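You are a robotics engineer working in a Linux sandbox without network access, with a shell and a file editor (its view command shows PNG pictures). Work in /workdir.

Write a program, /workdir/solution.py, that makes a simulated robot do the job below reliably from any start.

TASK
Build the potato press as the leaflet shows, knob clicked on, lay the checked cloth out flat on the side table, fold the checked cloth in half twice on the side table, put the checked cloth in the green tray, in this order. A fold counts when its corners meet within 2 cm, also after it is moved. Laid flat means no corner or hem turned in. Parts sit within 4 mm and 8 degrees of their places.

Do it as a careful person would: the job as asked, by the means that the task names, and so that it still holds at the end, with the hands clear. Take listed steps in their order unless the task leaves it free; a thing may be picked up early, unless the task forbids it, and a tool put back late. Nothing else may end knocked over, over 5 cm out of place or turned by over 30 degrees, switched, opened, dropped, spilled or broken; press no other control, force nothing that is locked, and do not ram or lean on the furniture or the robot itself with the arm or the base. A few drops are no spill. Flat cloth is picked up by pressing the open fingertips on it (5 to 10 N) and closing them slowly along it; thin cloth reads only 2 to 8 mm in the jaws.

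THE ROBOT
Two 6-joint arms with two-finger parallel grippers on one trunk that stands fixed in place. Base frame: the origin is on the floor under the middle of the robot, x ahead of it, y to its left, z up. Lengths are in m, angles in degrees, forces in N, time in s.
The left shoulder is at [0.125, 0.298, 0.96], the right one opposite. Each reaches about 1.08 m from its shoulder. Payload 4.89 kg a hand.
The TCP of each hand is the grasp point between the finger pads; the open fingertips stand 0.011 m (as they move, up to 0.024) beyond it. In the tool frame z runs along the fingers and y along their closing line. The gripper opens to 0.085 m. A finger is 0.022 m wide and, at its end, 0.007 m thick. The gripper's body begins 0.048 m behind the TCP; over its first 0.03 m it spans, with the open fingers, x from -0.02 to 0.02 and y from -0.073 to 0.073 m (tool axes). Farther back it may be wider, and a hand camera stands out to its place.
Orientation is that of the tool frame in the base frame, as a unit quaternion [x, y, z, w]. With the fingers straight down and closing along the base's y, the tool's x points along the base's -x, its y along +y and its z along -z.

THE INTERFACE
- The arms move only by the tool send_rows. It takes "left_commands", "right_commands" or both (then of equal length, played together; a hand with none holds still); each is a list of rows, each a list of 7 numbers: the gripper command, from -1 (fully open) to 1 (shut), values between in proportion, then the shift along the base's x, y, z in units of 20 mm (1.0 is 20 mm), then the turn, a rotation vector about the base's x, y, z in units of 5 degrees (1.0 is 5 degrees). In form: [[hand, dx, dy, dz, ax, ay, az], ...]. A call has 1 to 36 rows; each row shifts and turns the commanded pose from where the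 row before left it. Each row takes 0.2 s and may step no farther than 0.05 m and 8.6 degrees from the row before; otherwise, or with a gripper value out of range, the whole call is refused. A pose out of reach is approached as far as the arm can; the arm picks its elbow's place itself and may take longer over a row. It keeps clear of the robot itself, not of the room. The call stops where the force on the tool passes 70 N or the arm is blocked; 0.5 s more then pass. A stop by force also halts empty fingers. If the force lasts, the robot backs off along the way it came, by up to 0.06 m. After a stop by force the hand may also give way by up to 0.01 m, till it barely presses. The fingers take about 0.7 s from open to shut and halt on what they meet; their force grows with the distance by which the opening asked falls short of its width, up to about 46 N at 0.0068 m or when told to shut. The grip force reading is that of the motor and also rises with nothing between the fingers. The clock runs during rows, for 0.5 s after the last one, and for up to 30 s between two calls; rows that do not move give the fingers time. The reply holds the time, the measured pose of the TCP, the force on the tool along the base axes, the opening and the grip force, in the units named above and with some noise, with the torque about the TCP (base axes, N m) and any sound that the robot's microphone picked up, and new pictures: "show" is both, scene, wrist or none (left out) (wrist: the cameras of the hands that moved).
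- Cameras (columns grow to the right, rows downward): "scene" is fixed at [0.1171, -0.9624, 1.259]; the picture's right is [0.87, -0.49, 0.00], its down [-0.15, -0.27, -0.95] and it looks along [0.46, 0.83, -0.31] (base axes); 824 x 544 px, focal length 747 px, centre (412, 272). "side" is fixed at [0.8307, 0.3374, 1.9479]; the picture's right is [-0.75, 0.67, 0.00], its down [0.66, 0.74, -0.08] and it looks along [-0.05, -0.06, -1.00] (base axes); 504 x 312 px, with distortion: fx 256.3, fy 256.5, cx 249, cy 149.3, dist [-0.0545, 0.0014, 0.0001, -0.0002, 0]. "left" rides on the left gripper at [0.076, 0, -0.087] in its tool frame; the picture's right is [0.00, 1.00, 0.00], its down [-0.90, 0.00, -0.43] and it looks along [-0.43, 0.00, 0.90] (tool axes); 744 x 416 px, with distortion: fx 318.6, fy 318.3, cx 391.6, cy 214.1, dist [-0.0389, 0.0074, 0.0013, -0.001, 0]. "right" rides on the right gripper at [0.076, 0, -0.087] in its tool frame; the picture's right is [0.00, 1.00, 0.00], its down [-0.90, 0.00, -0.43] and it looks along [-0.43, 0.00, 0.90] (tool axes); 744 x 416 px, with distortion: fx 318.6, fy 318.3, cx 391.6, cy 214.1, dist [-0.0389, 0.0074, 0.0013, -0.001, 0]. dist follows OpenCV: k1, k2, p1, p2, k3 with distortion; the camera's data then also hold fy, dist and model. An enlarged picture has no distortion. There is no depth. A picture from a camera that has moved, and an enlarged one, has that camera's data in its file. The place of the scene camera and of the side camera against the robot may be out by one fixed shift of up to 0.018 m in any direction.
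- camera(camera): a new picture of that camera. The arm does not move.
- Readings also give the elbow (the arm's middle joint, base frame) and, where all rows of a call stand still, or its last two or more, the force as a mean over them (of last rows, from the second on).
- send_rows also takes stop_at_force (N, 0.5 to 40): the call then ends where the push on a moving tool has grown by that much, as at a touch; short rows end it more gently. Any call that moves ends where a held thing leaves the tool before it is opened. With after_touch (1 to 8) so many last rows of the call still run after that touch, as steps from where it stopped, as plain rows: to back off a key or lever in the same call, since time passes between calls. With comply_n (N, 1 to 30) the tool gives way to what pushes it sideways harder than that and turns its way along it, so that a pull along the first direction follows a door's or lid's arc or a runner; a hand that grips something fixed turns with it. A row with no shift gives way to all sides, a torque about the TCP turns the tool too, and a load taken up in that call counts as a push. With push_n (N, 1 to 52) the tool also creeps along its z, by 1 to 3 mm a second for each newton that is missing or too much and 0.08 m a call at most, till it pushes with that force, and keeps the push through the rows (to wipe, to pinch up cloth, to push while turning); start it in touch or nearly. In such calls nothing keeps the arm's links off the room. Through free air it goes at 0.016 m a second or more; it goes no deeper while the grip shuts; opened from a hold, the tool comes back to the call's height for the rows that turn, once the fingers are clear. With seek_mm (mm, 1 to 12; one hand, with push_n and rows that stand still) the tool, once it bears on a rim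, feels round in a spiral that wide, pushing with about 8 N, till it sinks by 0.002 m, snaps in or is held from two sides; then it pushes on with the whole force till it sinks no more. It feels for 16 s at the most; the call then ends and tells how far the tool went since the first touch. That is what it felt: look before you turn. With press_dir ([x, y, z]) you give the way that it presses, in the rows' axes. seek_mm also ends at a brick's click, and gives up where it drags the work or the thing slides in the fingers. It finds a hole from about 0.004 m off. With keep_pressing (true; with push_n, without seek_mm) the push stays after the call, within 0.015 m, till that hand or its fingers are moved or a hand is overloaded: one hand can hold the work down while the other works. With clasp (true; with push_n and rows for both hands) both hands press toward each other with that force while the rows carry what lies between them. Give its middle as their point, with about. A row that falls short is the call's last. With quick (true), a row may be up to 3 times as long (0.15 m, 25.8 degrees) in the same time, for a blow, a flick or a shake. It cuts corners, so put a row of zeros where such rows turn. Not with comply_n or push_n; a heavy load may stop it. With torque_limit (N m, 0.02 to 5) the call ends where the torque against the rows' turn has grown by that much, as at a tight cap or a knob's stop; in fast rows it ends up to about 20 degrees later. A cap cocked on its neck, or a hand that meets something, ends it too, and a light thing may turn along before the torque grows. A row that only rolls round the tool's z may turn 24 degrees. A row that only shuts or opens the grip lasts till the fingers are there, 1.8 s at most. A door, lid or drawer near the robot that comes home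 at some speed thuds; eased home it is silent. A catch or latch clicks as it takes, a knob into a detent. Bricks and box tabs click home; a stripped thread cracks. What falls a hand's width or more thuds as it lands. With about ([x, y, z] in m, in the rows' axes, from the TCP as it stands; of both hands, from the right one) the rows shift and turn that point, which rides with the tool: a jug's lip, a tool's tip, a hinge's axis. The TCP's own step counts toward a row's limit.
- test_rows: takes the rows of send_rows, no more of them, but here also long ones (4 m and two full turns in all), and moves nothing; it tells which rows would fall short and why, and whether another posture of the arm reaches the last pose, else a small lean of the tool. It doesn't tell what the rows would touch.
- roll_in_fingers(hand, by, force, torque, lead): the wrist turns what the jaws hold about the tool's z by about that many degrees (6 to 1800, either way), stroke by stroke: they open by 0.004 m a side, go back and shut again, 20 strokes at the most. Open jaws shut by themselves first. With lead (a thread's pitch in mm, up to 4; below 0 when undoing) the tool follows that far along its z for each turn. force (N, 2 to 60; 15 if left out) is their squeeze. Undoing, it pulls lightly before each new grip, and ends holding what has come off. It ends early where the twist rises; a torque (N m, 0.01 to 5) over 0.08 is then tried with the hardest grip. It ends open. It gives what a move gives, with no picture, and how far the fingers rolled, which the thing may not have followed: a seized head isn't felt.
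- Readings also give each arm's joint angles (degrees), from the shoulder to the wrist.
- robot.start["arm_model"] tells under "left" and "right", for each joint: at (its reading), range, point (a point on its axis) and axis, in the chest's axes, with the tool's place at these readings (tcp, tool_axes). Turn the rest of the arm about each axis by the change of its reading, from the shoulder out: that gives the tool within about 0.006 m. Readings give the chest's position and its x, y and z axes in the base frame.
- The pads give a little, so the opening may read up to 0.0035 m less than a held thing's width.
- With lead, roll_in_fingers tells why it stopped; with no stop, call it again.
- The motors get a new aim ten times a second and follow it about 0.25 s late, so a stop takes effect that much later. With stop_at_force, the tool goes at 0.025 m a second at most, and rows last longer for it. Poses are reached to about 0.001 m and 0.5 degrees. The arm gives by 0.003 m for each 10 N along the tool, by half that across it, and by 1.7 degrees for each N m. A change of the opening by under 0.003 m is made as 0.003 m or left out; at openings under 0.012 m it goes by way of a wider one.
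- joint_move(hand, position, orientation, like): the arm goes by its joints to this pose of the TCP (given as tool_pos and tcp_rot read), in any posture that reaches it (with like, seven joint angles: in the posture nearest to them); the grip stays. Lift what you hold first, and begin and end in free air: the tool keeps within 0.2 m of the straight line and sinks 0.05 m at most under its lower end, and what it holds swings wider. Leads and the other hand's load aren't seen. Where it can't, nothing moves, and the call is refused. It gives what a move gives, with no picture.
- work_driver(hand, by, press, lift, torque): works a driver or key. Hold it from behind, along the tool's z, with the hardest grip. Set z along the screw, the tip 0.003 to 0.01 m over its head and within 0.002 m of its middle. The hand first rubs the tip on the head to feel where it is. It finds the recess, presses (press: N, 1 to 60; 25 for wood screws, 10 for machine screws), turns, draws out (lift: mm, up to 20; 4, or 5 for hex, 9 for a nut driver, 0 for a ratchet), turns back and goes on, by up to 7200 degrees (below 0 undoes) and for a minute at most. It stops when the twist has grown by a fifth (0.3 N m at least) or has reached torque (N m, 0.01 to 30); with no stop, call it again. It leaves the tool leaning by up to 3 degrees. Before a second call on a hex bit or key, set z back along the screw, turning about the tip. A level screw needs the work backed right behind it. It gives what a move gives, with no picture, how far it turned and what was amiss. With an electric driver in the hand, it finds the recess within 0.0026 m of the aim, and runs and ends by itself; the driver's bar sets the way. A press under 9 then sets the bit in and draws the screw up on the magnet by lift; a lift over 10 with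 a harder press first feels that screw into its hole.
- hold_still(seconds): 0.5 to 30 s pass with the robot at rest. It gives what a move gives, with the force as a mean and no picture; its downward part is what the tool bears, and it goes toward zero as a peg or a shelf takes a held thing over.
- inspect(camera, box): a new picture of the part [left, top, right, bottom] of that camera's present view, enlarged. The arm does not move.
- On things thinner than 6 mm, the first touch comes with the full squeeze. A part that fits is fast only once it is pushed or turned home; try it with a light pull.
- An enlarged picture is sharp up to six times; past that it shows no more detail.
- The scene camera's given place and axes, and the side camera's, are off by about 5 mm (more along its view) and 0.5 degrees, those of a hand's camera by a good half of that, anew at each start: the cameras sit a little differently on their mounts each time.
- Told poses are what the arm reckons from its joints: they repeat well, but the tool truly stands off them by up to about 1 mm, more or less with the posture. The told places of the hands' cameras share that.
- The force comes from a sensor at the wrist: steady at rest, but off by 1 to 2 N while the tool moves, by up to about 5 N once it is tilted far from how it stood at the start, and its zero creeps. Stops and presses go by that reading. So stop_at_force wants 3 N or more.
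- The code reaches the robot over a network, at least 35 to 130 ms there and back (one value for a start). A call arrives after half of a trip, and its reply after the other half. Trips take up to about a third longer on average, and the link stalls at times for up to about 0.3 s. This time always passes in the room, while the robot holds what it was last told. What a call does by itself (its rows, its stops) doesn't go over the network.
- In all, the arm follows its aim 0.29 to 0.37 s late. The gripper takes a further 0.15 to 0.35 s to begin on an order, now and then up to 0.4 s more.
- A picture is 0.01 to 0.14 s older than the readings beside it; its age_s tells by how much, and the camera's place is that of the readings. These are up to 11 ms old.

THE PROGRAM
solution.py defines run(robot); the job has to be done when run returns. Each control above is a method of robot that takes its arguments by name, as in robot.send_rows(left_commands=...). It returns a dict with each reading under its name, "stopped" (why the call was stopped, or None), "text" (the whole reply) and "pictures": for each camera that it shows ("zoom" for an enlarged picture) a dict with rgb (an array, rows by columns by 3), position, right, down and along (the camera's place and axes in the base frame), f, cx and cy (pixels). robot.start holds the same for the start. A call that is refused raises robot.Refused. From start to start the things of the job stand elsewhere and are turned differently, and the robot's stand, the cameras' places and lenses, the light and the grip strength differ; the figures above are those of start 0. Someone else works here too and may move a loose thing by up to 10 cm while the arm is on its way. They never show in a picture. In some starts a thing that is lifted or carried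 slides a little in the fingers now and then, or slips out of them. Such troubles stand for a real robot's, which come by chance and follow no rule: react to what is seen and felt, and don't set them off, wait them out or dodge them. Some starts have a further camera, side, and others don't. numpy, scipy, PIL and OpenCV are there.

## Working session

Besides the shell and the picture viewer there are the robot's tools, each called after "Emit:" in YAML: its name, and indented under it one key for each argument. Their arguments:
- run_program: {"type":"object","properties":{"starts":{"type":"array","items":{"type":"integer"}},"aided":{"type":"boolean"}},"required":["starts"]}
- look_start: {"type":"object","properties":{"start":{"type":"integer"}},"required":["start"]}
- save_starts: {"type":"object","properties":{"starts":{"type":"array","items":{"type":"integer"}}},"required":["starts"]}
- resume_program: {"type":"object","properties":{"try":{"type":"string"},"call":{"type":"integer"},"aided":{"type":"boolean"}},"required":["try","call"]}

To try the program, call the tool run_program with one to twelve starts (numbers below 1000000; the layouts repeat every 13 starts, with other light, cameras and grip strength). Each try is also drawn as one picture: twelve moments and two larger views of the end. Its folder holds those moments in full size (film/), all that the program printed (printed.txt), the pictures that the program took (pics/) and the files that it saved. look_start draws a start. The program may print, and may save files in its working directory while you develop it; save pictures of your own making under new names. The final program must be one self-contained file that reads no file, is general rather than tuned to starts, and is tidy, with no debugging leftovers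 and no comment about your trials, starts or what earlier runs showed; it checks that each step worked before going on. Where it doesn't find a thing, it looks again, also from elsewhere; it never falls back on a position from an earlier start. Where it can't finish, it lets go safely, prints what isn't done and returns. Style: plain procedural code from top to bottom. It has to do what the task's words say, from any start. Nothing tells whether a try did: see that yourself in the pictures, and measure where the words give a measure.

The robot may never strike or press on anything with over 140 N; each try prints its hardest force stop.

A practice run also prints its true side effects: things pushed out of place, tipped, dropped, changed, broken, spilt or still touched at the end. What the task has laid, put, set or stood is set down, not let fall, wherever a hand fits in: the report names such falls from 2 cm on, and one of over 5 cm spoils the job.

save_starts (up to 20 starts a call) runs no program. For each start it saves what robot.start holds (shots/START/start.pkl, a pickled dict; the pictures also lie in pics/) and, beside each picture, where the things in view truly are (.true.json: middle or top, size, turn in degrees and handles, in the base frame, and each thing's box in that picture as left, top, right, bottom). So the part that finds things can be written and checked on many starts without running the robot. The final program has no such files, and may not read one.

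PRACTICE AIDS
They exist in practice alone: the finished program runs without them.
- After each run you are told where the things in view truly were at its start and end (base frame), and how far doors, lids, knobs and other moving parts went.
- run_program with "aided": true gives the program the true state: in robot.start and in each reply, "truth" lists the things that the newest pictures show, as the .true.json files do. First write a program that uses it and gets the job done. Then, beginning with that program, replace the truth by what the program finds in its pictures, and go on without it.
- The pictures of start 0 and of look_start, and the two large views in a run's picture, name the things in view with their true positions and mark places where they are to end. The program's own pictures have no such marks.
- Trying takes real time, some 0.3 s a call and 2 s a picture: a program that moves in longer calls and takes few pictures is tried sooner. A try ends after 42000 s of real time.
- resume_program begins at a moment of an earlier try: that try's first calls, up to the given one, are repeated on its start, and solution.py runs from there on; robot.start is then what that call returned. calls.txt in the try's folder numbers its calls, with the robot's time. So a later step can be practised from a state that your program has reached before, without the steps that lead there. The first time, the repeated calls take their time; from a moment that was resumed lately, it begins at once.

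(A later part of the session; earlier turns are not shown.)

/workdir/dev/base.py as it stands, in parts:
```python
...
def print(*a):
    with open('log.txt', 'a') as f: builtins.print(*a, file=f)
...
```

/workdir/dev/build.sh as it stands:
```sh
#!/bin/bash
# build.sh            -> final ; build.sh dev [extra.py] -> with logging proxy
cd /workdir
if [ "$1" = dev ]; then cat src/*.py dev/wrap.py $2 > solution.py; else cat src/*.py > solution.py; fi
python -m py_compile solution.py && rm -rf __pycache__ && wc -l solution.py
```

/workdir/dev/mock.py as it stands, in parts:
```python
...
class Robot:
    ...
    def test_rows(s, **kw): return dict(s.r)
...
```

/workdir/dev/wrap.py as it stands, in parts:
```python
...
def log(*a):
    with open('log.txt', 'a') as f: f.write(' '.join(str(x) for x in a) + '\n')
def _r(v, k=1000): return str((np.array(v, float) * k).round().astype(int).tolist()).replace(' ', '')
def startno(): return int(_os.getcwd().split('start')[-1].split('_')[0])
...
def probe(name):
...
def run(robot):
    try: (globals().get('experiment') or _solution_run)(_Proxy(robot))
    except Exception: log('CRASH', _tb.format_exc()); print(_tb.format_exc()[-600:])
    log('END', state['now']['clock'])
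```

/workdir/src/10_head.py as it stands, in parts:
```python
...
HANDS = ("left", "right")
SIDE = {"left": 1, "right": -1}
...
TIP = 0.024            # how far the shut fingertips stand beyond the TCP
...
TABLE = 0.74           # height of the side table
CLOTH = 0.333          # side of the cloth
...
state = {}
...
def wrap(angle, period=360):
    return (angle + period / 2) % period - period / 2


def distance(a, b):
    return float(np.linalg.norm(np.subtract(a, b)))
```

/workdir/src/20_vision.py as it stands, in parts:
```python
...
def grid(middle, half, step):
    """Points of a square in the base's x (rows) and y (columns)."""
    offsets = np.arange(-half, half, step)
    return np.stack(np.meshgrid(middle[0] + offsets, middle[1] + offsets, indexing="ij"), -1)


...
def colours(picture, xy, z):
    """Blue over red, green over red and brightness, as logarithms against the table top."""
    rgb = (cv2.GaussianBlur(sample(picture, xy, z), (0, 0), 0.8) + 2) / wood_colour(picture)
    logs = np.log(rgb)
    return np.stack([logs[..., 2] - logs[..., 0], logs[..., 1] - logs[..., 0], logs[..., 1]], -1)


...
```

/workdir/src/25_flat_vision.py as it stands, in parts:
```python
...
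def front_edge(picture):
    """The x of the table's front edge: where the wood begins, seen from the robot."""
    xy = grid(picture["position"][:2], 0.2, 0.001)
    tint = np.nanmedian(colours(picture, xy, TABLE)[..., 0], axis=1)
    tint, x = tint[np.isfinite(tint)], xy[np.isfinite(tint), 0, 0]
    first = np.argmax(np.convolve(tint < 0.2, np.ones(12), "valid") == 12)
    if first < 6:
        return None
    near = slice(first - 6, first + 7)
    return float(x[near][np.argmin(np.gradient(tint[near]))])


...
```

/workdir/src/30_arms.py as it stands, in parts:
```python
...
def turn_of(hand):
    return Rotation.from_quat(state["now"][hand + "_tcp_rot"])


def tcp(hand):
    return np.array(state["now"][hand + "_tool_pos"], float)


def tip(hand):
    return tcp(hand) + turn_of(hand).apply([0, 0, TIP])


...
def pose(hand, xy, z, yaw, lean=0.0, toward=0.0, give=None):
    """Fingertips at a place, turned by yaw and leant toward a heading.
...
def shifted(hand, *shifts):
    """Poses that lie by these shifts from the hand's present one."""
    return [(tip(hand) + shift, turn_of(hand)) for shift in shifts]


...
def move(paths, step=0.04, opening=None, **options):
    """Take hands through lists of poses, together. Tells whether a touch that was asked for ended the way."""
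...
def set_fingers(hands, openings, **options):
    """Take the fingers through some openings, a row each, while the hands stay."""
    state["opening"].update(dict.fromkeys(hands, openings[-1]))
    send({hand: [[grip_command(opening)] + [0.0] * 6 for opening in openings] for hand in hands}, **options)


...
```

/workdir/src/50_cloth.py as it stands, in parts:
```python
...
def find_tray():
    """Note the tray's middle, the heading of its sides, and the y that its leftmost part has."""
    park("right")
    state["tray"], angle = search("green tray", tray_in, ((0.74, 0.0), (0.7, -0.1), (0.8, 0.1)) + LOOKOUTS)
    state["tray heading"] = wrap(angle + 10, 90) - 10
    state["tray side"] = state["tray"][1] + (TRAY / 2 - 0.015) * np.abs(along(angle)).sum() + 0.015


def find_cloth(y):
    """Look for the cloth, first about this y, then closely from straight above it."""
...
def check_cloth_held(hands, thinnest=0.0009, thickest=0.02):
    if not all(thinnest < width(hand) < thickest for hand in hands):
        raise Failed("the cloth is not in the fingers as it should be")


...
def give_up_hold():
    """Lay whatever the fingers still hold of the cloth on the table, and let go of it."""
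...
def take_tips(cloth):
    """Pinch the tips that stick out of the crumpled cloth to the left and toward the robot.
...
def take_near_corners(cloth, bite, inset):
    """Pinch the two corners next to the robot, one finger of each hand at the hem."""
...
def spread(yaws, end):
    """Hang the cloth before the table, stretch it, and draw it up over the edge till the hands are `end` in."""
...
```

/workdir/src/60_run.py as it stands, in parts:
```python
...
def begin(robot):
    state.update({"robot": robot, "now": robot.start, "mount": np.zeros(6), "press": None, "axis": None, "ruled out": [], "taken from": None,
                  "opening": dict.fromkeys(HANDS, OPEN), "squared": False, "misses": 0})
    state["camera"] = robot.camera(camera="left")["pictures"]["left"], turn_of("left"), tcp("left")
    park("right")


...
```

```bash
cd /workdir && sed -n '121,220p' /tmp/o.txt | cut -c1-200; echo; grep -n "fold_again" runs/014_start66/log.txt runs/014_start73/log.txt | cut -c1-200
```

```text
OK take_tips 
layflatZ 0.76 [[969,111,21],[692,109,1],[717,440,1],[949,396,11]]
OK lies_square 0.0
OK take_near_corners 
layflatZ 0.98 [[652,59,1],[973,89,20],[951,421,15],[633,384,14]]
OK lies_square 1.0
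OK smooth_far_corners 
layflatZ 0.98 [[665,55,1],[987,79,17],[970,415,9],[645,377,13]]
OK lies_square 1.0
f1lift 0.66 [[658,115,1],[984,138,15],[974,360,9],[650,324,14]]
  345.8 #194 fold_once 21 l [939,325,920]  w2.2 r [631,319,920]  w2.2  ODD ['right hand out of reach, approached as far as the arm can: row 6 (row 6: the arm would meet the other arm; short by 0.006 m
FAIL fold_once an arm fell short of its aim
  349.2 #195 give_up_hold 11 l [1060,259,797]  w2.2 r [774,252,785]  w2.2  ODD ['left hand out of reach, approached as far as the arm can: row 9 (row 9: the arm would meet the other arm; short by 0.02
FAIL give_up_hold an arm fell short of its aim
== 73
layflatZ 0.3 [[777,213,12],[827,123,1],[923,70,1],[964,298,1]]
OK take_tips 
layflatZ 0.98 [[970,6,15],[655,43,1],[694,376,1],[1011,313,19]]
OK lies_square 0.0
OK take_near_corners 
layflatZ 0.97 [[630,-17,4],[954,6,12],[948,324,14],[628,316,1]]
OK lies_square 1.0
OK smooth_far_corners 
layflatZ 0.99 [[634,-20,4],[957,4,14],[955,327,7],[630,312,1]]
OK lies_square 1.0
f1lift 0.65 [[633,34,3],[954,57,12],[955,268,6],[630,251,1]]
foldonceZ 0.49 [[616,184,1],[936,170,1],[952,192,14],[623,188,2]]
FAIL pinch the cloth is not in the fingers as it should be
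FAIL fold_again the cloth is not in the fingers as it should be
== 74
layflatZ 0.66 [[943,147,9],[611,155,9],[626,266,1],[953,298,1]]
OK lies_square 0.0
OK take_near_corners 
layflatZ 0.67 [[634,134,1],[944,113,9],[848,309,3],[630,305,23]]
OK lies_square 0.0
OK take_near_corners 
layflatZ 0.75 [[968,108,21],[659,46,1],[637,229,1],[961,297,1]]
OK lies_square 0.0
OK take_near_corners 
layflatZ 0.93 [[643,60,1],[953,102,19],[926,417,1],[603,361,1]]
OK lies_square 1.0
OK take_near_corners 
layflatZ 0.97 [[947,67,1],[619,69,1],[621,402,1],[936,374,21]]
OK lies_square 1.0
OK smooth_far_corners 
layflatZ 1.0 [[957,64,2],[622,67,1],[623,398,1],[948,384,21]]
OK lies_square 1.0
f1lift 0.67 [[954,120,3],[622,125,1],[621,343,1],[946,334,21]]
  586.1 #308 fold_once 21 l [935,323,920]  w2.5 r [629,315,920]  w2.8  ODD ['right hand out of reach, approached as far as the arm can: row 7 (row 7: the arm would meet the other arm; short by 0.007 m
FAIL fold_once an arm fell short of its aim
  588.6 #309 give_up_hold 11 l [1070,231,788]  w2.5 r [772,223,786]  w2.8  ODD ['left hand out of reach, approached as far as the arm can: row 9 (row 9: the arm would meet the other arm; short by 0.00
FAIL give_up_hold an arm fell short of its aim
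== 75
layflatZ 0.78 [[970,133,24],[676,80,1],[672,410,1],[965,322,19]]
OK lies_square 0.0
OK take_near_corners 
layflatZ 0.96 [[675,28,1],[996,74,17],[951,401,14],[708,296,18]]
OK lies_square 0.0
OK take_near_corners 
layflatZ 0.79 [[935,60,8],[661,114,1],[711,443,1],[845,367,2]]
OK lies_square 0.0
OK take_near_corners 
layflatZ 0.98 [[647,36,1],[968,63,20],[954,395,10],[632,370,1]]
OK lies_square 0.0
OK take_near_corners 
layflatZ 1.0 [[949,63,20],[624,64,1],[627,403,1],[941,384,21]]
OK lies_square 1.0
OK smooth_far_corners 
layflatZ 1.0 [[961,58,14],[630,60,1],[630,397,1],[955,389,18]]
OK lies_square 1.0
f1lift 0.67 [[961,118,13],[630,119,1],[629,343,1],[953,336,17]]
  411.0 #208 fold_once 21 l [937,327,920]  w2.4 r [630,321,919]  w2.4  ODD ['right hand out of reach, approached as far as the arm can: row 7 (row 7: the arm would meet the other arm; short by 0.006 m
FAIL fold_once an arm fell short of its aim
  413.4 #209 give_up_hold 11 l [1051,235,800]  w2.4 r [750,230,797]  w2.4  ODD ['left hand out of reach, approached as far as the arm can: row 8 (row 8: the arm would meet the other arm; short by 0.00
FAIL give_up_hold an arm fell short of its aim
== 76
layflatZ 0.3 [[776,176,1],[844,78,1],[947,69,1],[885,293,1]]
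OK take_tips 
layflatZ 0.38 [[758,151,1],[851,104,1],[960,80,12],[911,355,1]]
OK take_tips 
layflatZ 0.83 [[983,85,25],[663,102,1],[684,402,1],[939,395,6]]
OK lies_square 0.0
OK take_near_corners 
layflatZ 0.96 [[641,65,3],[976,79,4],[966,399,10],[641,398,1]]
OK lies_square 1.0
OK smooth_far_corners 
layflatZ 0.99 [[649,59,4],[983,72,4],[968,401,5],[643,391,1]]
OK lies_square 1.0
f1lift 0.66 [[645,120,4],[977,128,4],[968,343,5],[645,334,1]]
  305.8 #172 fold_once 21 l [937,331,920]  w2.5 r [630,320,920]  w2.5  ODD ['right hand out of reach, approached as far as the arm can: row 7 (row 7: the arm would meet the other arm; short by 0.01 m 
FAIL fold_once an arm fell short of its aim
  309.1 #173 give_up_hold 11 l [1074,242,789]  w2.5 r [772,232,785]  w2.5  ODD ['left hand out of reach, approached as far as the arm can: row 9 (row 9: the arm would meet the other arm; short by 0.00
FAIL give_up_hold an arm fell short of its aim

runs/014_start66/log.txt:293:  321.4 #179 pinch/fold_again 14 l [784,159,801] F[-1,0,1] w50.4 r [783,31,800] F[0,0,0] w50.4  
runs/014_start66/log.txt:294:  322.9 #180 pinch/fold_again 4 l [784,161,745] F[0,0,0] w50.4 r [783,31,745] F[0,0,0] w50.4  
runs/014_start66/log.txt:295:  330.1 #181 set_fingers/pinch/fold_again 12 l [784,161,743] F[1,-1,7] w3.2 r [783,31,742] F[-1,-1,9] w3.6  
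runs/014_start66/log.txt:296:  331.2 #182 pinch/fold_again 2 l [783,161,759] F[0,-1,0] w3.2 r [783,31,757] F[0,1,0] w3.2  
runs/014_start66/log.txt:298:  333.0 #183 fold_again 5 l [784,161,920] F[0,-1,0] w3.2 r [783,31,919] F[0,0,-1] w3.6  
runs/014_start66/log.txt:299:  337.8 #184 move_abreast/fold_again 20 l [593,171,745] F[-1,-2,-2] w2.7 r [592,40,746] F[-1,6,1] w3.2  
runs/014_start66/log.txt:300:FAIL fold_again [] the cloth is not in the fingers as it should be
runs/014_start73/log.txt:292:  303.6 #181 pinch/fold_again 14 l [783,175,800] F[0,0,0] w50.3 r [782,48,801] F[0,1,0] w50.0  
runs/014_start73/log.txt:293:  305.1 #182 pinch/fold_again 4 l [784,174,745] F[0,0,0] w50.3 r [782,46,745] F[0,1,0] w50.0  
runs/014_start73/log.txt:294:  310.9 #183 set_fingers/pinch/fold_again 12 l [785,173,743] F[1,0,7] w3.2 r [782,47,743] F[-1,1,7] w2.0  
runs/014_start73/log.txt:295:  311.9 #184 pinch/fold_again 2 l [784,174,760] F[0,0,-1] w3.2 r [782,46,758] F[0,1,-1] w2.0  
runs/014_start73/log.txt:297:FAIL fold_again [] the cloth is not in the fingers as it should be
```

```bash
cd /workdir && cat > dev/ears.py <<'EOF'
import sys,re,glob,json,numpy as np
for f in sorted(glob.glob('/workdir/runs/%s_*/log.txt'%sys.argv[1])):
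    L=open(f).read().split('\n'); w=None; kind=None; prev=None
    for i,l in enumerate(L):
        if l.startswith('OK take_near'): kind='near'
        if l.startswith('OK take_tips'): kind='tips'
        if ' spread/' in l and 'STOP' in l or (' spread/' in l and w is None):
            w=re.findall(r'w([\d.]+)',l); ys=[int(x) for x in re.findall(r'[lr] \[\d+,(-?\d+),',l)]
        if l.startswith('CLOTH findcloth-layflat'):
            C=np.array(json.loads(l.split()[-1])); o=float(l.split()[2])
            if w:
                far=np.argsort(-C[:,0])[:2]; far=far[np.argsort(-C[far,1])]
                print(f[-15:-8],kind,'open %.2f'%o,'span',ys[0]-ys[1],' '.join('%s:c%d w%s z%d (was z%d)'%(h,k,ww,C[k,2],prev[k,2]) for h,k,ww in zip('lr',far,w)))
            w=None; prev=C
EOF
python dev/ears.py 014 | grep near | awk '$4>0.92'
```

```text
start65 near open 0.97 span 313 l:c2 w1.5 z9 (was z1) r:c1 w2.5 z16 (was z1)
start66 near open 0.97 span 309 l:c2 w1.7 z12 (was z1) r:c1 w1.7 z11 (was z1)
start66 near open 0.97 span 312 l:c3 w2.3 z8 (was z9) r:c0 w1.7 z16 (was z1)
start67 near open 0.99 span 314 l:c2 w2.0 z7 (was z7) r:c1 w2.3 z17 (was z1)
start68 near open 0.98 span 312 l:c2 w2.3 z15 (was z1) r:c1 w2.3 z16 (was z1)
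start69 near open 0.95 span 277 l:c3 w2.9 z4 (was z13) r:c0 w1.9 z1 (was z2)
start70 near open 0.98 span 310 l:c2 w1.6 z14 (was z1) r:c1 w1.6 z13 (was z1)
start71 near open 0.99 span 313 l:c2 w2.3 z15 (was z1) r:c1 w2.3 z17 (was z1)
start72 near open 0.98 span 316 l:c2 w2.2 z15 (was z1) r:c1 w2.2 z20 (was z1)
start73 near open 0.97 span 311 l:c2 w1.5 z14 (was z1) r:c1 w1.5 z12 (was z1)
start74 near open 0.93 span 236 l:c2 w1.9 z1 (was z1) r:c1 w2.5 z19 (was z1)
start74 near open 0.97 span 289 l:c3 w2.5 z21 (was z1) r:c0 w1.5 z1 (was z1)
start75 near open 0.96 span 315 l:c2 w2.4 z14 (was z1) r:c1 w2.4 z17 (was z1)
start75 near open 0.98 span 259 l:c2 w1.5 z10 (was z1) r:c1 w2.4 z20 (was z1)
start75 near open 1.00 span 315 l:c3 w2.4 z21 (was z1) r:c0 w2.7 z20 (was z1)
start76 near open 0.96 span 299 l:c2 w1.9 z10 (was z1) r:c1 w2.5 z4 (was z1)
```

```bash
cd /workdir && cat dev/sheet.py; python dev/sheet.py 014 findcloth-layflatZ 7 220 69 74 2>&1 | tail -2
```

```text
import sys; sys.path.insert(0,'/workdir/dev')
from vis import *
import os
run, pats, cols, W = sys.argv[1], sys.argv[2].split(','), int(sys.argv[3]), int(sys.argv[4])
sel = sys.argv[5].split(',') if len(sys.argv) > 5 else None
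ims=[]
for d in sorted(glob.glob(f'/workdir/runs/{run}_*'), key=lambda d:int(d.split('start')[-1].split('_')[0])):
    n=d.split('start')[-1]
    if sel and n not in sel: continue
    for f in sorted(glob.glob(d+'/p[0-9]*.pkl')):
        nm=os.path.basename(f)[:-4].split('_',1)[1]
        if nm in pats:
            im=bgr(pickle.load(open(f,'rb'))); im=cv2.resize(im,(W,int(W*im.shape[0]/im.shape[1])),interpolation=cv2.INTER_AREA)
            im=cv2.convertScaleAbs(im,alpha=min(2,200/np.percentile(im.max(2),95)))
            cv2.putText(im,n+' '+os.path.basename(f)[1:-4],(4,14),0,0.45,(0,255,255),1); ims.append(im)
tile(ims,cols); print(len(ims))
14
```

View /workdir/m.png

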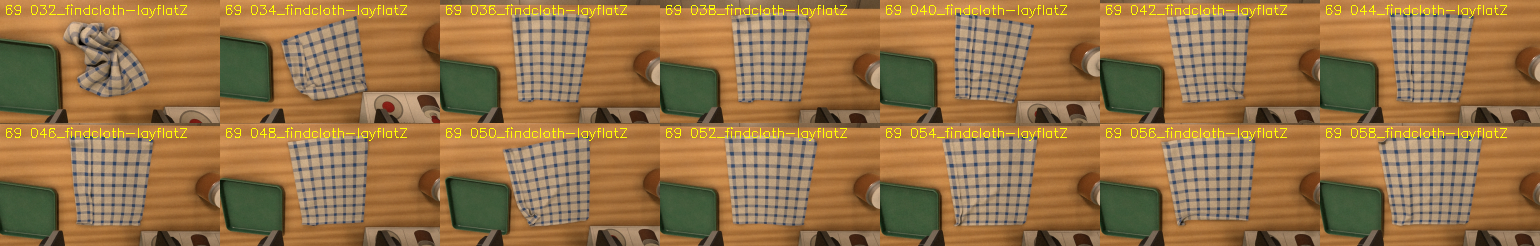

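```bash
cd /workdir && python dev/sheet.py 014 findcloth-layflatZ 8 200 67,72,74,75 2>&1 | tail -2; for s in 67 74 75; do echo == $s; sed -n '/OK make_room/,$p' runs/014_start$s/log.txt | grep "CLOTH\|spread/\|FAIL pinch\|FAIL spread\|set_fingers/pinch" | cut -c1-170 | sed -E 's/ F\[[^]]*\]//g; s/findcloth-//; s/stopped in row//' | head -22; done
```

```text
40
== 67
CLOTH layflatZ 0.29 [[837,208,21],[894,136,1],[1010,121,1],[974,350,1]]
  201.3 #127 set_fingers/pinch/take_tips 10 l [970,331,742] w2.3  
  212.8 #131 set_fingers/pinch/take_tips 10 r [856,208,748] w2.0  
  218.3 #133 spread/lay_flat 18 l [539,257,1060] w2.3 r [539,67,1059] w2.0  
  221.2 #134 spread/lay_flat 14 l [539,299,1060] w2.3 r [537,25,1060] w2.0 STOP  12 (right hand): the force on the tool changed by as mu
  225.6 #135 spread/lay_flat 18 l [939,298,748] w2.3 r [939,26,750] w2.0  
  227.9 #136 set_fingers/spread/lay_flat 1 l [939,299,748] w25.2 r [938,27,751] w25.2  
  229.7 #137 spread/lay_flat 5 l [959,299,820] w25.2 r [961,24,815] w25.2  
CLOTH layflatZ 0.68 [[1005,25,14],[817,-58,1],[701,249,1],[952,310,1]]
  249.1 #147 set_fingers/pinch/take_near_corners 9 l [720,240,742] w27.5 r [823,-51,765] w28.1 STOP  3 (right hand): the held thing left t
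FAIL pinch []  3 (right hand): the held thing left the tool; the commanded pose is now the measured one
CLOTH layflatZ 0.68 [[1005,25,14],[817,-58,1],[702,249,1],[952,310,1]]
  272.2 #159 set_fingers/pinch/take_near_corners 11 l [728,242,741] w38.9 r [831,-47,764] w40.3 STOP  3 (right hand): the held thing left
FAIL pinch []  3 (right hand): the held thing left the tool; the commanded pose is now the measured one
CLOTH layflatZ 0.68 [[1006,26,14],[817,-58,1],[701,247,1],[951,310,1]]
  296.3 #171 set_fingers/pinch/take_near_corners 9 l [719,237,742] w1.7 r [823,-51,765] w0.0  
FAIL pinch []  2 (right hand): the held thing left the tool; the commanded pose is now the measured one
CLOTH layflatZ 0.68 [[1010,34,12],[815,-60,1],[708,248,2],[935,314,1]]
  319.9 #184 set_fingers/pinch/take_near_corners 11 l [733,240,742] w28.4 r [829,-50,765] w27.3 STOP  5 (right hand): the held thing left 
FAIL pinch []  5 (right hand): the held thing left the tool; the commanded pose is now the measured one
CLOTH layflatZ 0.68 [[1010,34,12],[815,-60,1],[695,244,1],[931,314,1]]
  342.9 #196 set_fingers/pinch/take_near_corners 9 l [715,235,742] w29.6 r [819,-54,765] w29.9 STOP  3 (right hand): the held thing left 
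== 74
CLOTH layflatZ 0.31 [[738,175,8],[795,91,1],[908,54,1],[908,291,1]]
  160.1 #109 set_fingers/pinch/take_tips 10 l [902,274,741] w2.5  
  170.8 #113 set_fingers/pinch/take_tips 10 r [753,172,743] w0.0  
FAIL pinch [] the cloth is not in the fingers as it should be
CLOTH layflatZ 0.33 [[728,180,1],[789,107,1],[909,54,1],[919,294,1]]
  193.2 #126 set_fingers/pinch/take_tips 10 l [911,278,741] w2.5  
  202.9 #130 set_fingers/pinch/take_tips 10 r [743,177,745] w0.0  
FAIL pinch []  2 (right hand): the held thing left the tool; the commanded pose is now the measured one
CLOTH layflatZ 0.34 [[718,188,1],[783,119,1],[909,53,1],[923,298,2]]
  225.6 #143 set_fingers/pinch/take_tips 10 l [904,291,741] w1.9  
  236.3 #147 set_fingers/pinch/take_tips 10 r [732,187,744] w0.9  
FAIL pinch [] the cloth is not in the fingers as it should be
CLOTH layflatZ 0.36 [[712,199,1],[778,134,1],[909,53,1],[931,311,2]]
  259.1 #160 set_fingers/pinch/take_tips 10 l [914,306,741] w1.9  
  269.7 #164 set_fingers/pinch/take_tips 10 r [728,199,743] w1.5  
FAIL pinch [] the cloth is not in the fingers as it should be
CLOTH layflatZ 0.38 [[711,207,1],[778,152,1],[913,60,1],[939,324,6]]
  291.7 #177 set_fingers/pinch/take_tips 10 l [923,320,741] w1.9  
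  302.5 #181 set_fingers/pinch/take_tips 10 r [727,208,741] w1.9  
  308.1 #183 spread/lay_flat 19 l [536,339,1060] w1.9 r [537,113,1060] w1.9  
  309.8 #184 spread/lay_flat 10 l [536,354,1060] w1.9 r [537,99,1061] w1.9 STOP  6 (left hand): the force on the tool changed by as much
  314.1 #185 spread/lay_flat 18 l [938,352,748] w1.9 r [936,101,747] w1.9  
== 75
CLOTH layflatZ 0.35 [[812,186,1],[896,115,1],[1013,124,1],[911,348,1]]
  171.4 #109 set_fingers/pinch/take_tips 10 l [913,332,742] w2.0  
  186.8 #113 set_fingers/pinch/take_tips 10 r [829,189,743] w2.4  
  191.8 #115 spread/lay_flat 15 l [538,326,1060] w2.4 r [538,136,1059] w2.4  
  193.1 #116 spread/lay_flat 14 l [538,328,1060] w2.4 r [538,132,1059] w2.4 STOP  3 (left hand): the force on the tool changed by as much 
  198.5 #117 spread/lay_flat 18 l [939,328,747] w2.0 r [940,135,747] w2.4  
  200.1 #118 set_fingers/spread/lay_flat 1 l [938,328,747] w25.2 r [940,135,749] w25.2  
  202.2 #119 spread/lay_flat 6 l [959,328,820] w25.2 r [959,134,819] w25.2  
CLOTH layflatZ 0.78 [[970,133,24],[676,80,1],[672,410,1],[965,322,19]]
  224.9 #129 set_fingers/pinch/take_near_corners 9 l [686,399,742] w2.4 r [691,94,742] w2.4  
  229.5 #131 spread/lay_flat 12 l [538,361,1060] w2.4 r [539,101,1059] w2.4  
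  232.0 #132 spread/lay_flat 7 l [538,389,1060] w2.4 r [539,74,1060] w2.4 STOP  7 (left hand): the force on the tool changed by as much a
  236.2 #133 spread/lay_flat 17 l [924,387,747] w2.4 r [924,74,747] w2.4  
  238.5 #134 set_fingers/spread/lay_flat 1 l [924,388,747] w25.2 r [923,74,747] w25.2  
  240.4 #135 spread/lay_flat 5 l [944,388,820] w25.2 r [944,74,819] w25.2  
CLOTH layflatZ 0.96 [[675,28,1],[996,74,17],[951,401,14],[708,296,18]]
  266.6 #145 set_fingers/pinch/take_near_corners 9 l [719,358,743] w5.6 r [690,42,743] w2.4  
  271.8 #147 spread/lay_flat 12 l [539,361,1060] w2.0 r [539,101,1060] w2.4  
  274.0 #148 spread/lay_flat 7 l [539,391,1059] w2.0 r [539,71,1060] w2.4  
  278.2 #149 spread/lay_flat 17 l [924,390,748] w2.0 r [923,70,748] w2.4  
  279.8 #150 set_fingers/spread/lay_flat 1 l [924,391,747] w24.8 r [924,70,748] w25.2  
  281.7 #151 spread/lay_flat 5 l [945,392,819] w24.8 r [944,71,819] w25.2  
```

View /workdir/m.png

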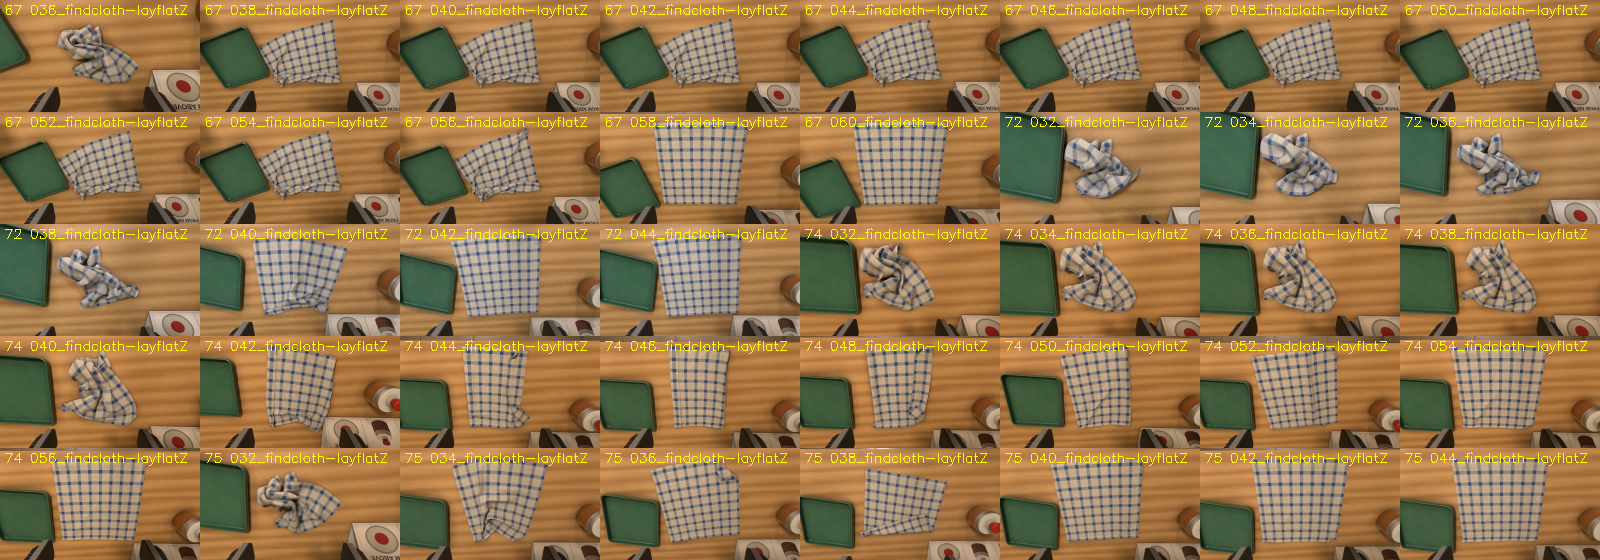

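```bash
cd /workdir
cat > dev/x_kin.py <<'EOF'
def rows_for(paths, step=0.04):
    got = {}
    global send
    keep = send
    def send(rows, **o): got.update(rows); return True
    move(paths, step=step); send = keep
    return got
def test(tag, paths):
    rows = {}
    for hand, path in paths.items():
        p, R = tcp(hand), turn_of(hand); rows[hand + '_commands'] = []
        for q, Q in path:
            q = q - Q.apply([0, 0, TIP]); rows[hand + '_commands'].append([0.0, *((q - p) / .02).tolist(), *((Q * R.inv()).as_rotvec(degrees=True) / 5).tolist()]); p, R = q, Q
    r = state['robot']._r.test_rows(**rows)
    log(tag, '|', r['text'][:700].replace('\n', ' '))
def experiment(robot):
    begin(robot)
    ys = [0.1, 0.2, 0.26, 0.29, 0.32, 0.35, 0.38, 0.41, 0.44]
    for z in (0.005, 0.18):
        for lyaw, ryaw in ((0, 0), (-90, 90), (90, 90), (-45, 45), (90, -90)):
            for ll, rl in ((0, 0), (0, 15), (0, 30), (-15, 15), (0, 45), (25, 25)):
                test(f'z{z} yaw{lyaw},{ryaw} lean{ll},{rl}', {'left': [pose('left', (0.94, y), TABLE + z, lyaw, ll, 90) for y in ys], 'right': [pose('right', (0.63, y), TABLE + z, ryaw, rl, 90) for y in ys]})
EOF
dev/build.sh dev dev/x_kin.py
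```

```text
1067 solution.py
```

Emit:
run_program:
  starts: [1]
  aided: true

```text
start 1: the program ran to its end; ended at 9 s after 62 calls; force stops 0; side effects: none; picture: runs/015_start1/film.png
truly, at the start (base frame, m): press beaker middle [0.867, 0.509, 0.777], turned 35.0 degrees; press sieve middle [0.884, 0.685, 0.775], turned -173.0 degrees; press plunger middle [0.764, 0.662, 0.789], turned 48.0 degrees; guide lid middle [0.738, 0.516, 0.751], turned -85.0 degrees; press knob middle [0.851, 0.386, 0.755], turned 57.0 degrees; checked cloth middle [0.905, 0.208, 0.76], its own corners [[0.807, 0.223, 0.75], [0.872, 0.165, 0.741], [0.994, 0.139, 0.741], [0.984, 0.364, 0.747]], 32% lying open; cloth tray top [0.868, -0.178, 0.744], turned -65.0 degrees; green tray middle [0.868, -0.178, 0.752], turned -65.0 degrees
truly, at the end (base frame, m): press beaker middle [0.867, 0.509, 0.777], turned 35.0 degrees; press sieve middle [0.884, 0.685, 0.775], turned -173.0 degrees; press plunger middle [0.764, 0.662, 0.789], turned 48.0 degrees; guide lid middle [0.738, 0.516, 0.751], turned -85.0 degrees; press knob middle [0.851, 0.386, 0.755], turned 57.0 degrees; checked cloth middle [0.905, 0.208, 0.76], its own corners [[0.807, 0.223, 0.75], [0.872, 0.165, 0.741], [0.994, 0.139, 0.741], [0.984, 0.364, 0.747]], 32% lying open; cloth tray top [0.868, -0.178, 0.744], turned -65.0 degrees; green tray middle [0.868, -0.178, 0.752], turned -65.0 degrees
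```

```bash
cd /workdir; sed -n 3,6p runs/015_start1/log.txt | cut -c1-700; python - <<'EOF'
import re
for l in open('/workdir/runs/015_start1/log.txt'):
    if '|' in l:
        t,x=l.split('|',1); print(t, re.findall(r'(left|right) hand|rows? (\d[\d, to-]*)|(other arm|out of reach|itself)',x)[:7].__str__().replace("''",'').replace(', ','').replace("'",'')[:110])
EOF
```

```text
z0.005 yaw0,0 lean0,0 | every row is in reach
z0.005 yaw0,0 lean0,15 | every row is in reach
z0.005 yaw0,0 lean0,30 | every row is in reach
z0.005 yaw0,0 lean-15,15 | every row is in reach
z0.005 yaw0,0 lean0,0  []
z0.005 yaw0,0 lean0,15  []
z0.005 yaw0,0 lean0,30  []
z0.005 yaw0,0 lean-15,15  []
z0.005 yaw0,0 lean0,45  []
z0.005 yaw0,0 lean25,25  []
z0.005 yaw-90,90 lean0,0  []
z0.005 yaw-90,90 lean0,15  []
z0.005 yaw-90,90 lean0,30  []
z0.005 yaw-90,90 lean-15,15  []
z0.005 yaw-90,90 lean0,45  []
z0.005 yaw-90,90 lean25,25  []
z0.005 yaw90,90 lean0,0  []
z0.005 yaw90,90 lean0,15  []
z0.005 yaw90,90 lean0,30  []
z0.005 yaw90,90 lean-15,15  []
z0.005 yaw90,90 lean0,45  []
z0.005 yaw90,90 lean25,25  []
z0.005 yaw-45,45 lean0,0  []
z0.005 yaw-45,45 lean0,15  []
z0.005 yaw-45,45 lean0,30  []
z0.005 yaw-45,45 lean-15,15  []
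z0.005 yaw-45,45 lean0,45  []
z0.005 yaw-45,45 lean25,25  []
z0.005 yaw90,-90 lean0,0  []
z0.005 yaw90,-90 lean0,15  []
z0.005 yaw90,-90 lean0,30  []
z0.005 yaw90,-90 lean-15,15  []
z0.005 yaw90,-90 lean0,45  []
z0.005 yaw90,-90 lean25,25  []
z0.18 yaw0,0 lean0,0  [(right)(56789 )(5)(other arm)]
z0.18 yaw0,0 lean0,15  []
z0.18 yaw0,0 lean0,30  []
z0.18 yaw0,0 lean-15,15  []
z0.18 yaw0,0 lean0,45  []
z0.18 yaw0,0 lean25,25  []
z0.18 yaw-90,90 lean0,0  [(right)(56789 )(5)(other arm)]
z0.18 yaw-90,90 lean0,15  []
z0.18 yaw-90,90 lean0,30  []
z0.18 yaw-90,90 lean-15,15  []
z0.18 yaw-90,90 lean0,45  []
z0.18 yaw-90,90 lean25,25  []
z0.18 yaw90,90 lean0,0  [(right)(56789 )(5)(other arm)]
z0.18 yaw90,90 lean0,15  []
z0.18 yaw90,90 lean0,30  []
z0.18 yaw90,90 lean-15,15  []
z0.18 yaw90,90 lean0,45  []
z0.18 yaw90,90 lean25,25  []
z0.18 yaw-45,45 lean0,0  [(right)(56789 )(5)(other arm)]
z0.18 yaw-45,45 lean0,15  []
z0.18 yaw-45,45 lean0,30  []
z0.18 yaw-45,45 lean-15,15  []
z0.18 yaw-45,45 lean0,45  []
z0.18 yaw-45,45 lean25,25  []
z0.18 yaw90,-90 lean0,0  [(right)(6789 )(6)(other arm)]
z0.18 yaw90,-90 lean0,15  []
z0.18 yaw90,-90 lean0,30  []
z0.18 yaw90,-90 lean-15,15  []
z0.18 yaw90,-90 lean0,45  []
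z0.18 yaw90,-90 lean25,25  []
```

```bash
cd /workdir && cat > dev/x_ear.py <<'EOF'
PROBES = dict(hang=('left', 'right'), held=('left', 'right'), opened=('left', 'right'))
def spread2(yaws, end, H, mode):
    edge, y = state["edge"], state["tray side"] + CLOTH / 2 + 0.022
    half = np.clip(distance(tip("left"), tip("right")) / 2, 0.095, 0.13)
    def both(way):
        return {hand: [pose(hand, (edge + x, y + SIDE[hand] * half), TABLE + z, yaws[hand]) for x, z in way] for hand in HANDS}
    lift = {hand: [pose(hand, tip(hand)[:2] - [0.03, 0], TABLE + 0.16, yaws[hand])] for hand in HANDS}
    move({hand: lift[hand] + path for hand, path in both(((0.025, 0.34), (-0.055, 0.32))).items()})
    check_cloth_held(HANDS)
    wider = {hand: shifted(hand, [0, SIDE[hand] * (0.16 - half), 0]) for hand in HANDS}
    taut = move(wider, step=0.005, stop_at_force=4)
    check_cloth_held(HANDS)
    half = (tip("left")[1] - tip("right")[1]) / 2 - 0.001 * taut
    end -= 0.45 * H
    move(both(((-0.045, 0.11), (0.045, max(H, 0.05)), (end - 0.05, H + 0.005), (end, H))))
    check_cloth_held(HANDS)
    probe('held')
    if mode == 0:
        set_fingers(HANDS, [0.03])
        probe('opened')
        move(both(((end + 0.015, H + 0.004), (end + 0.035, H + 0.012), (end + 0.035, H + 0.05))))
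    else:
        move(both([(end + 0.005 * k, H - 0.001 * k) for k in range(1, 7)] + [(end + 0.045, H), (end + 0.045, H + 0.04)]), opening=0.02)
def experiment(robot):
    begin(robot)
    n = startno() // 13
    try:
        state["edge"] = 0.593
        find_tray()
        for k in range(4):
            cloth = find_cloth(state["tray side"] + 0.19)
            if k == 0:
                spread(take_tips(cloth), 0.345); continue
            H = (0.03, 0.045, 0.06, 0.08)[(n + k) % 4]; mode = (n // 2) % 2; bite = ((0.035, -0.005), (0.026, -0.005), (0.035, -0.012))[(n + startno() % 13 // 2) % 3]
            log('VAR', H, mode, bite)
            try: spread2(take_near_corners(cloth, *bite), 0.33, H, mode)
            except Failed: give_up_hold()
        find_cloth(state["tray side"] + 0.19)
    except Failed as reason:
        print("Not done:", reason)
EOF
python - <<'EOF'
def sub(f, a, b):
    s = open(f).read(); assert s.count(a) == 1, (f, a, s.count(a)); open(f, 'w').write(s.replace(a, b))
sub('/workdir/src/25_flat_vision.py', '''    xy = grid(picture["position"][:2], 0.2, 0.001)
    tint = np.nanmedian(colours(picture, xy, TABLE)[..., 0], axis=1)
    tint, x = tint[np.isfinite(tint)], xy[np.isfinite(tint), 0, 0]
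''', '''    xy = grid(picture["position"][:2], 0.2, 0.001)
    tints = colours(picture, xy, TABLE)[..., 0]
    shown = np.isfinite(tints).any(1)
    tint, x = np.nanmedian(tints[shown], axis=1), xy[shown, 0, 0]
''')
sub('/workdir/dev/wrap.py', "print(_tb.format_exc()[-600:])", "print('CRASH', _tb.format_exc()[-120:])")
EOF
dev/build.sh dev dev/x_ear.py
```

```text
1086 solution.py
```

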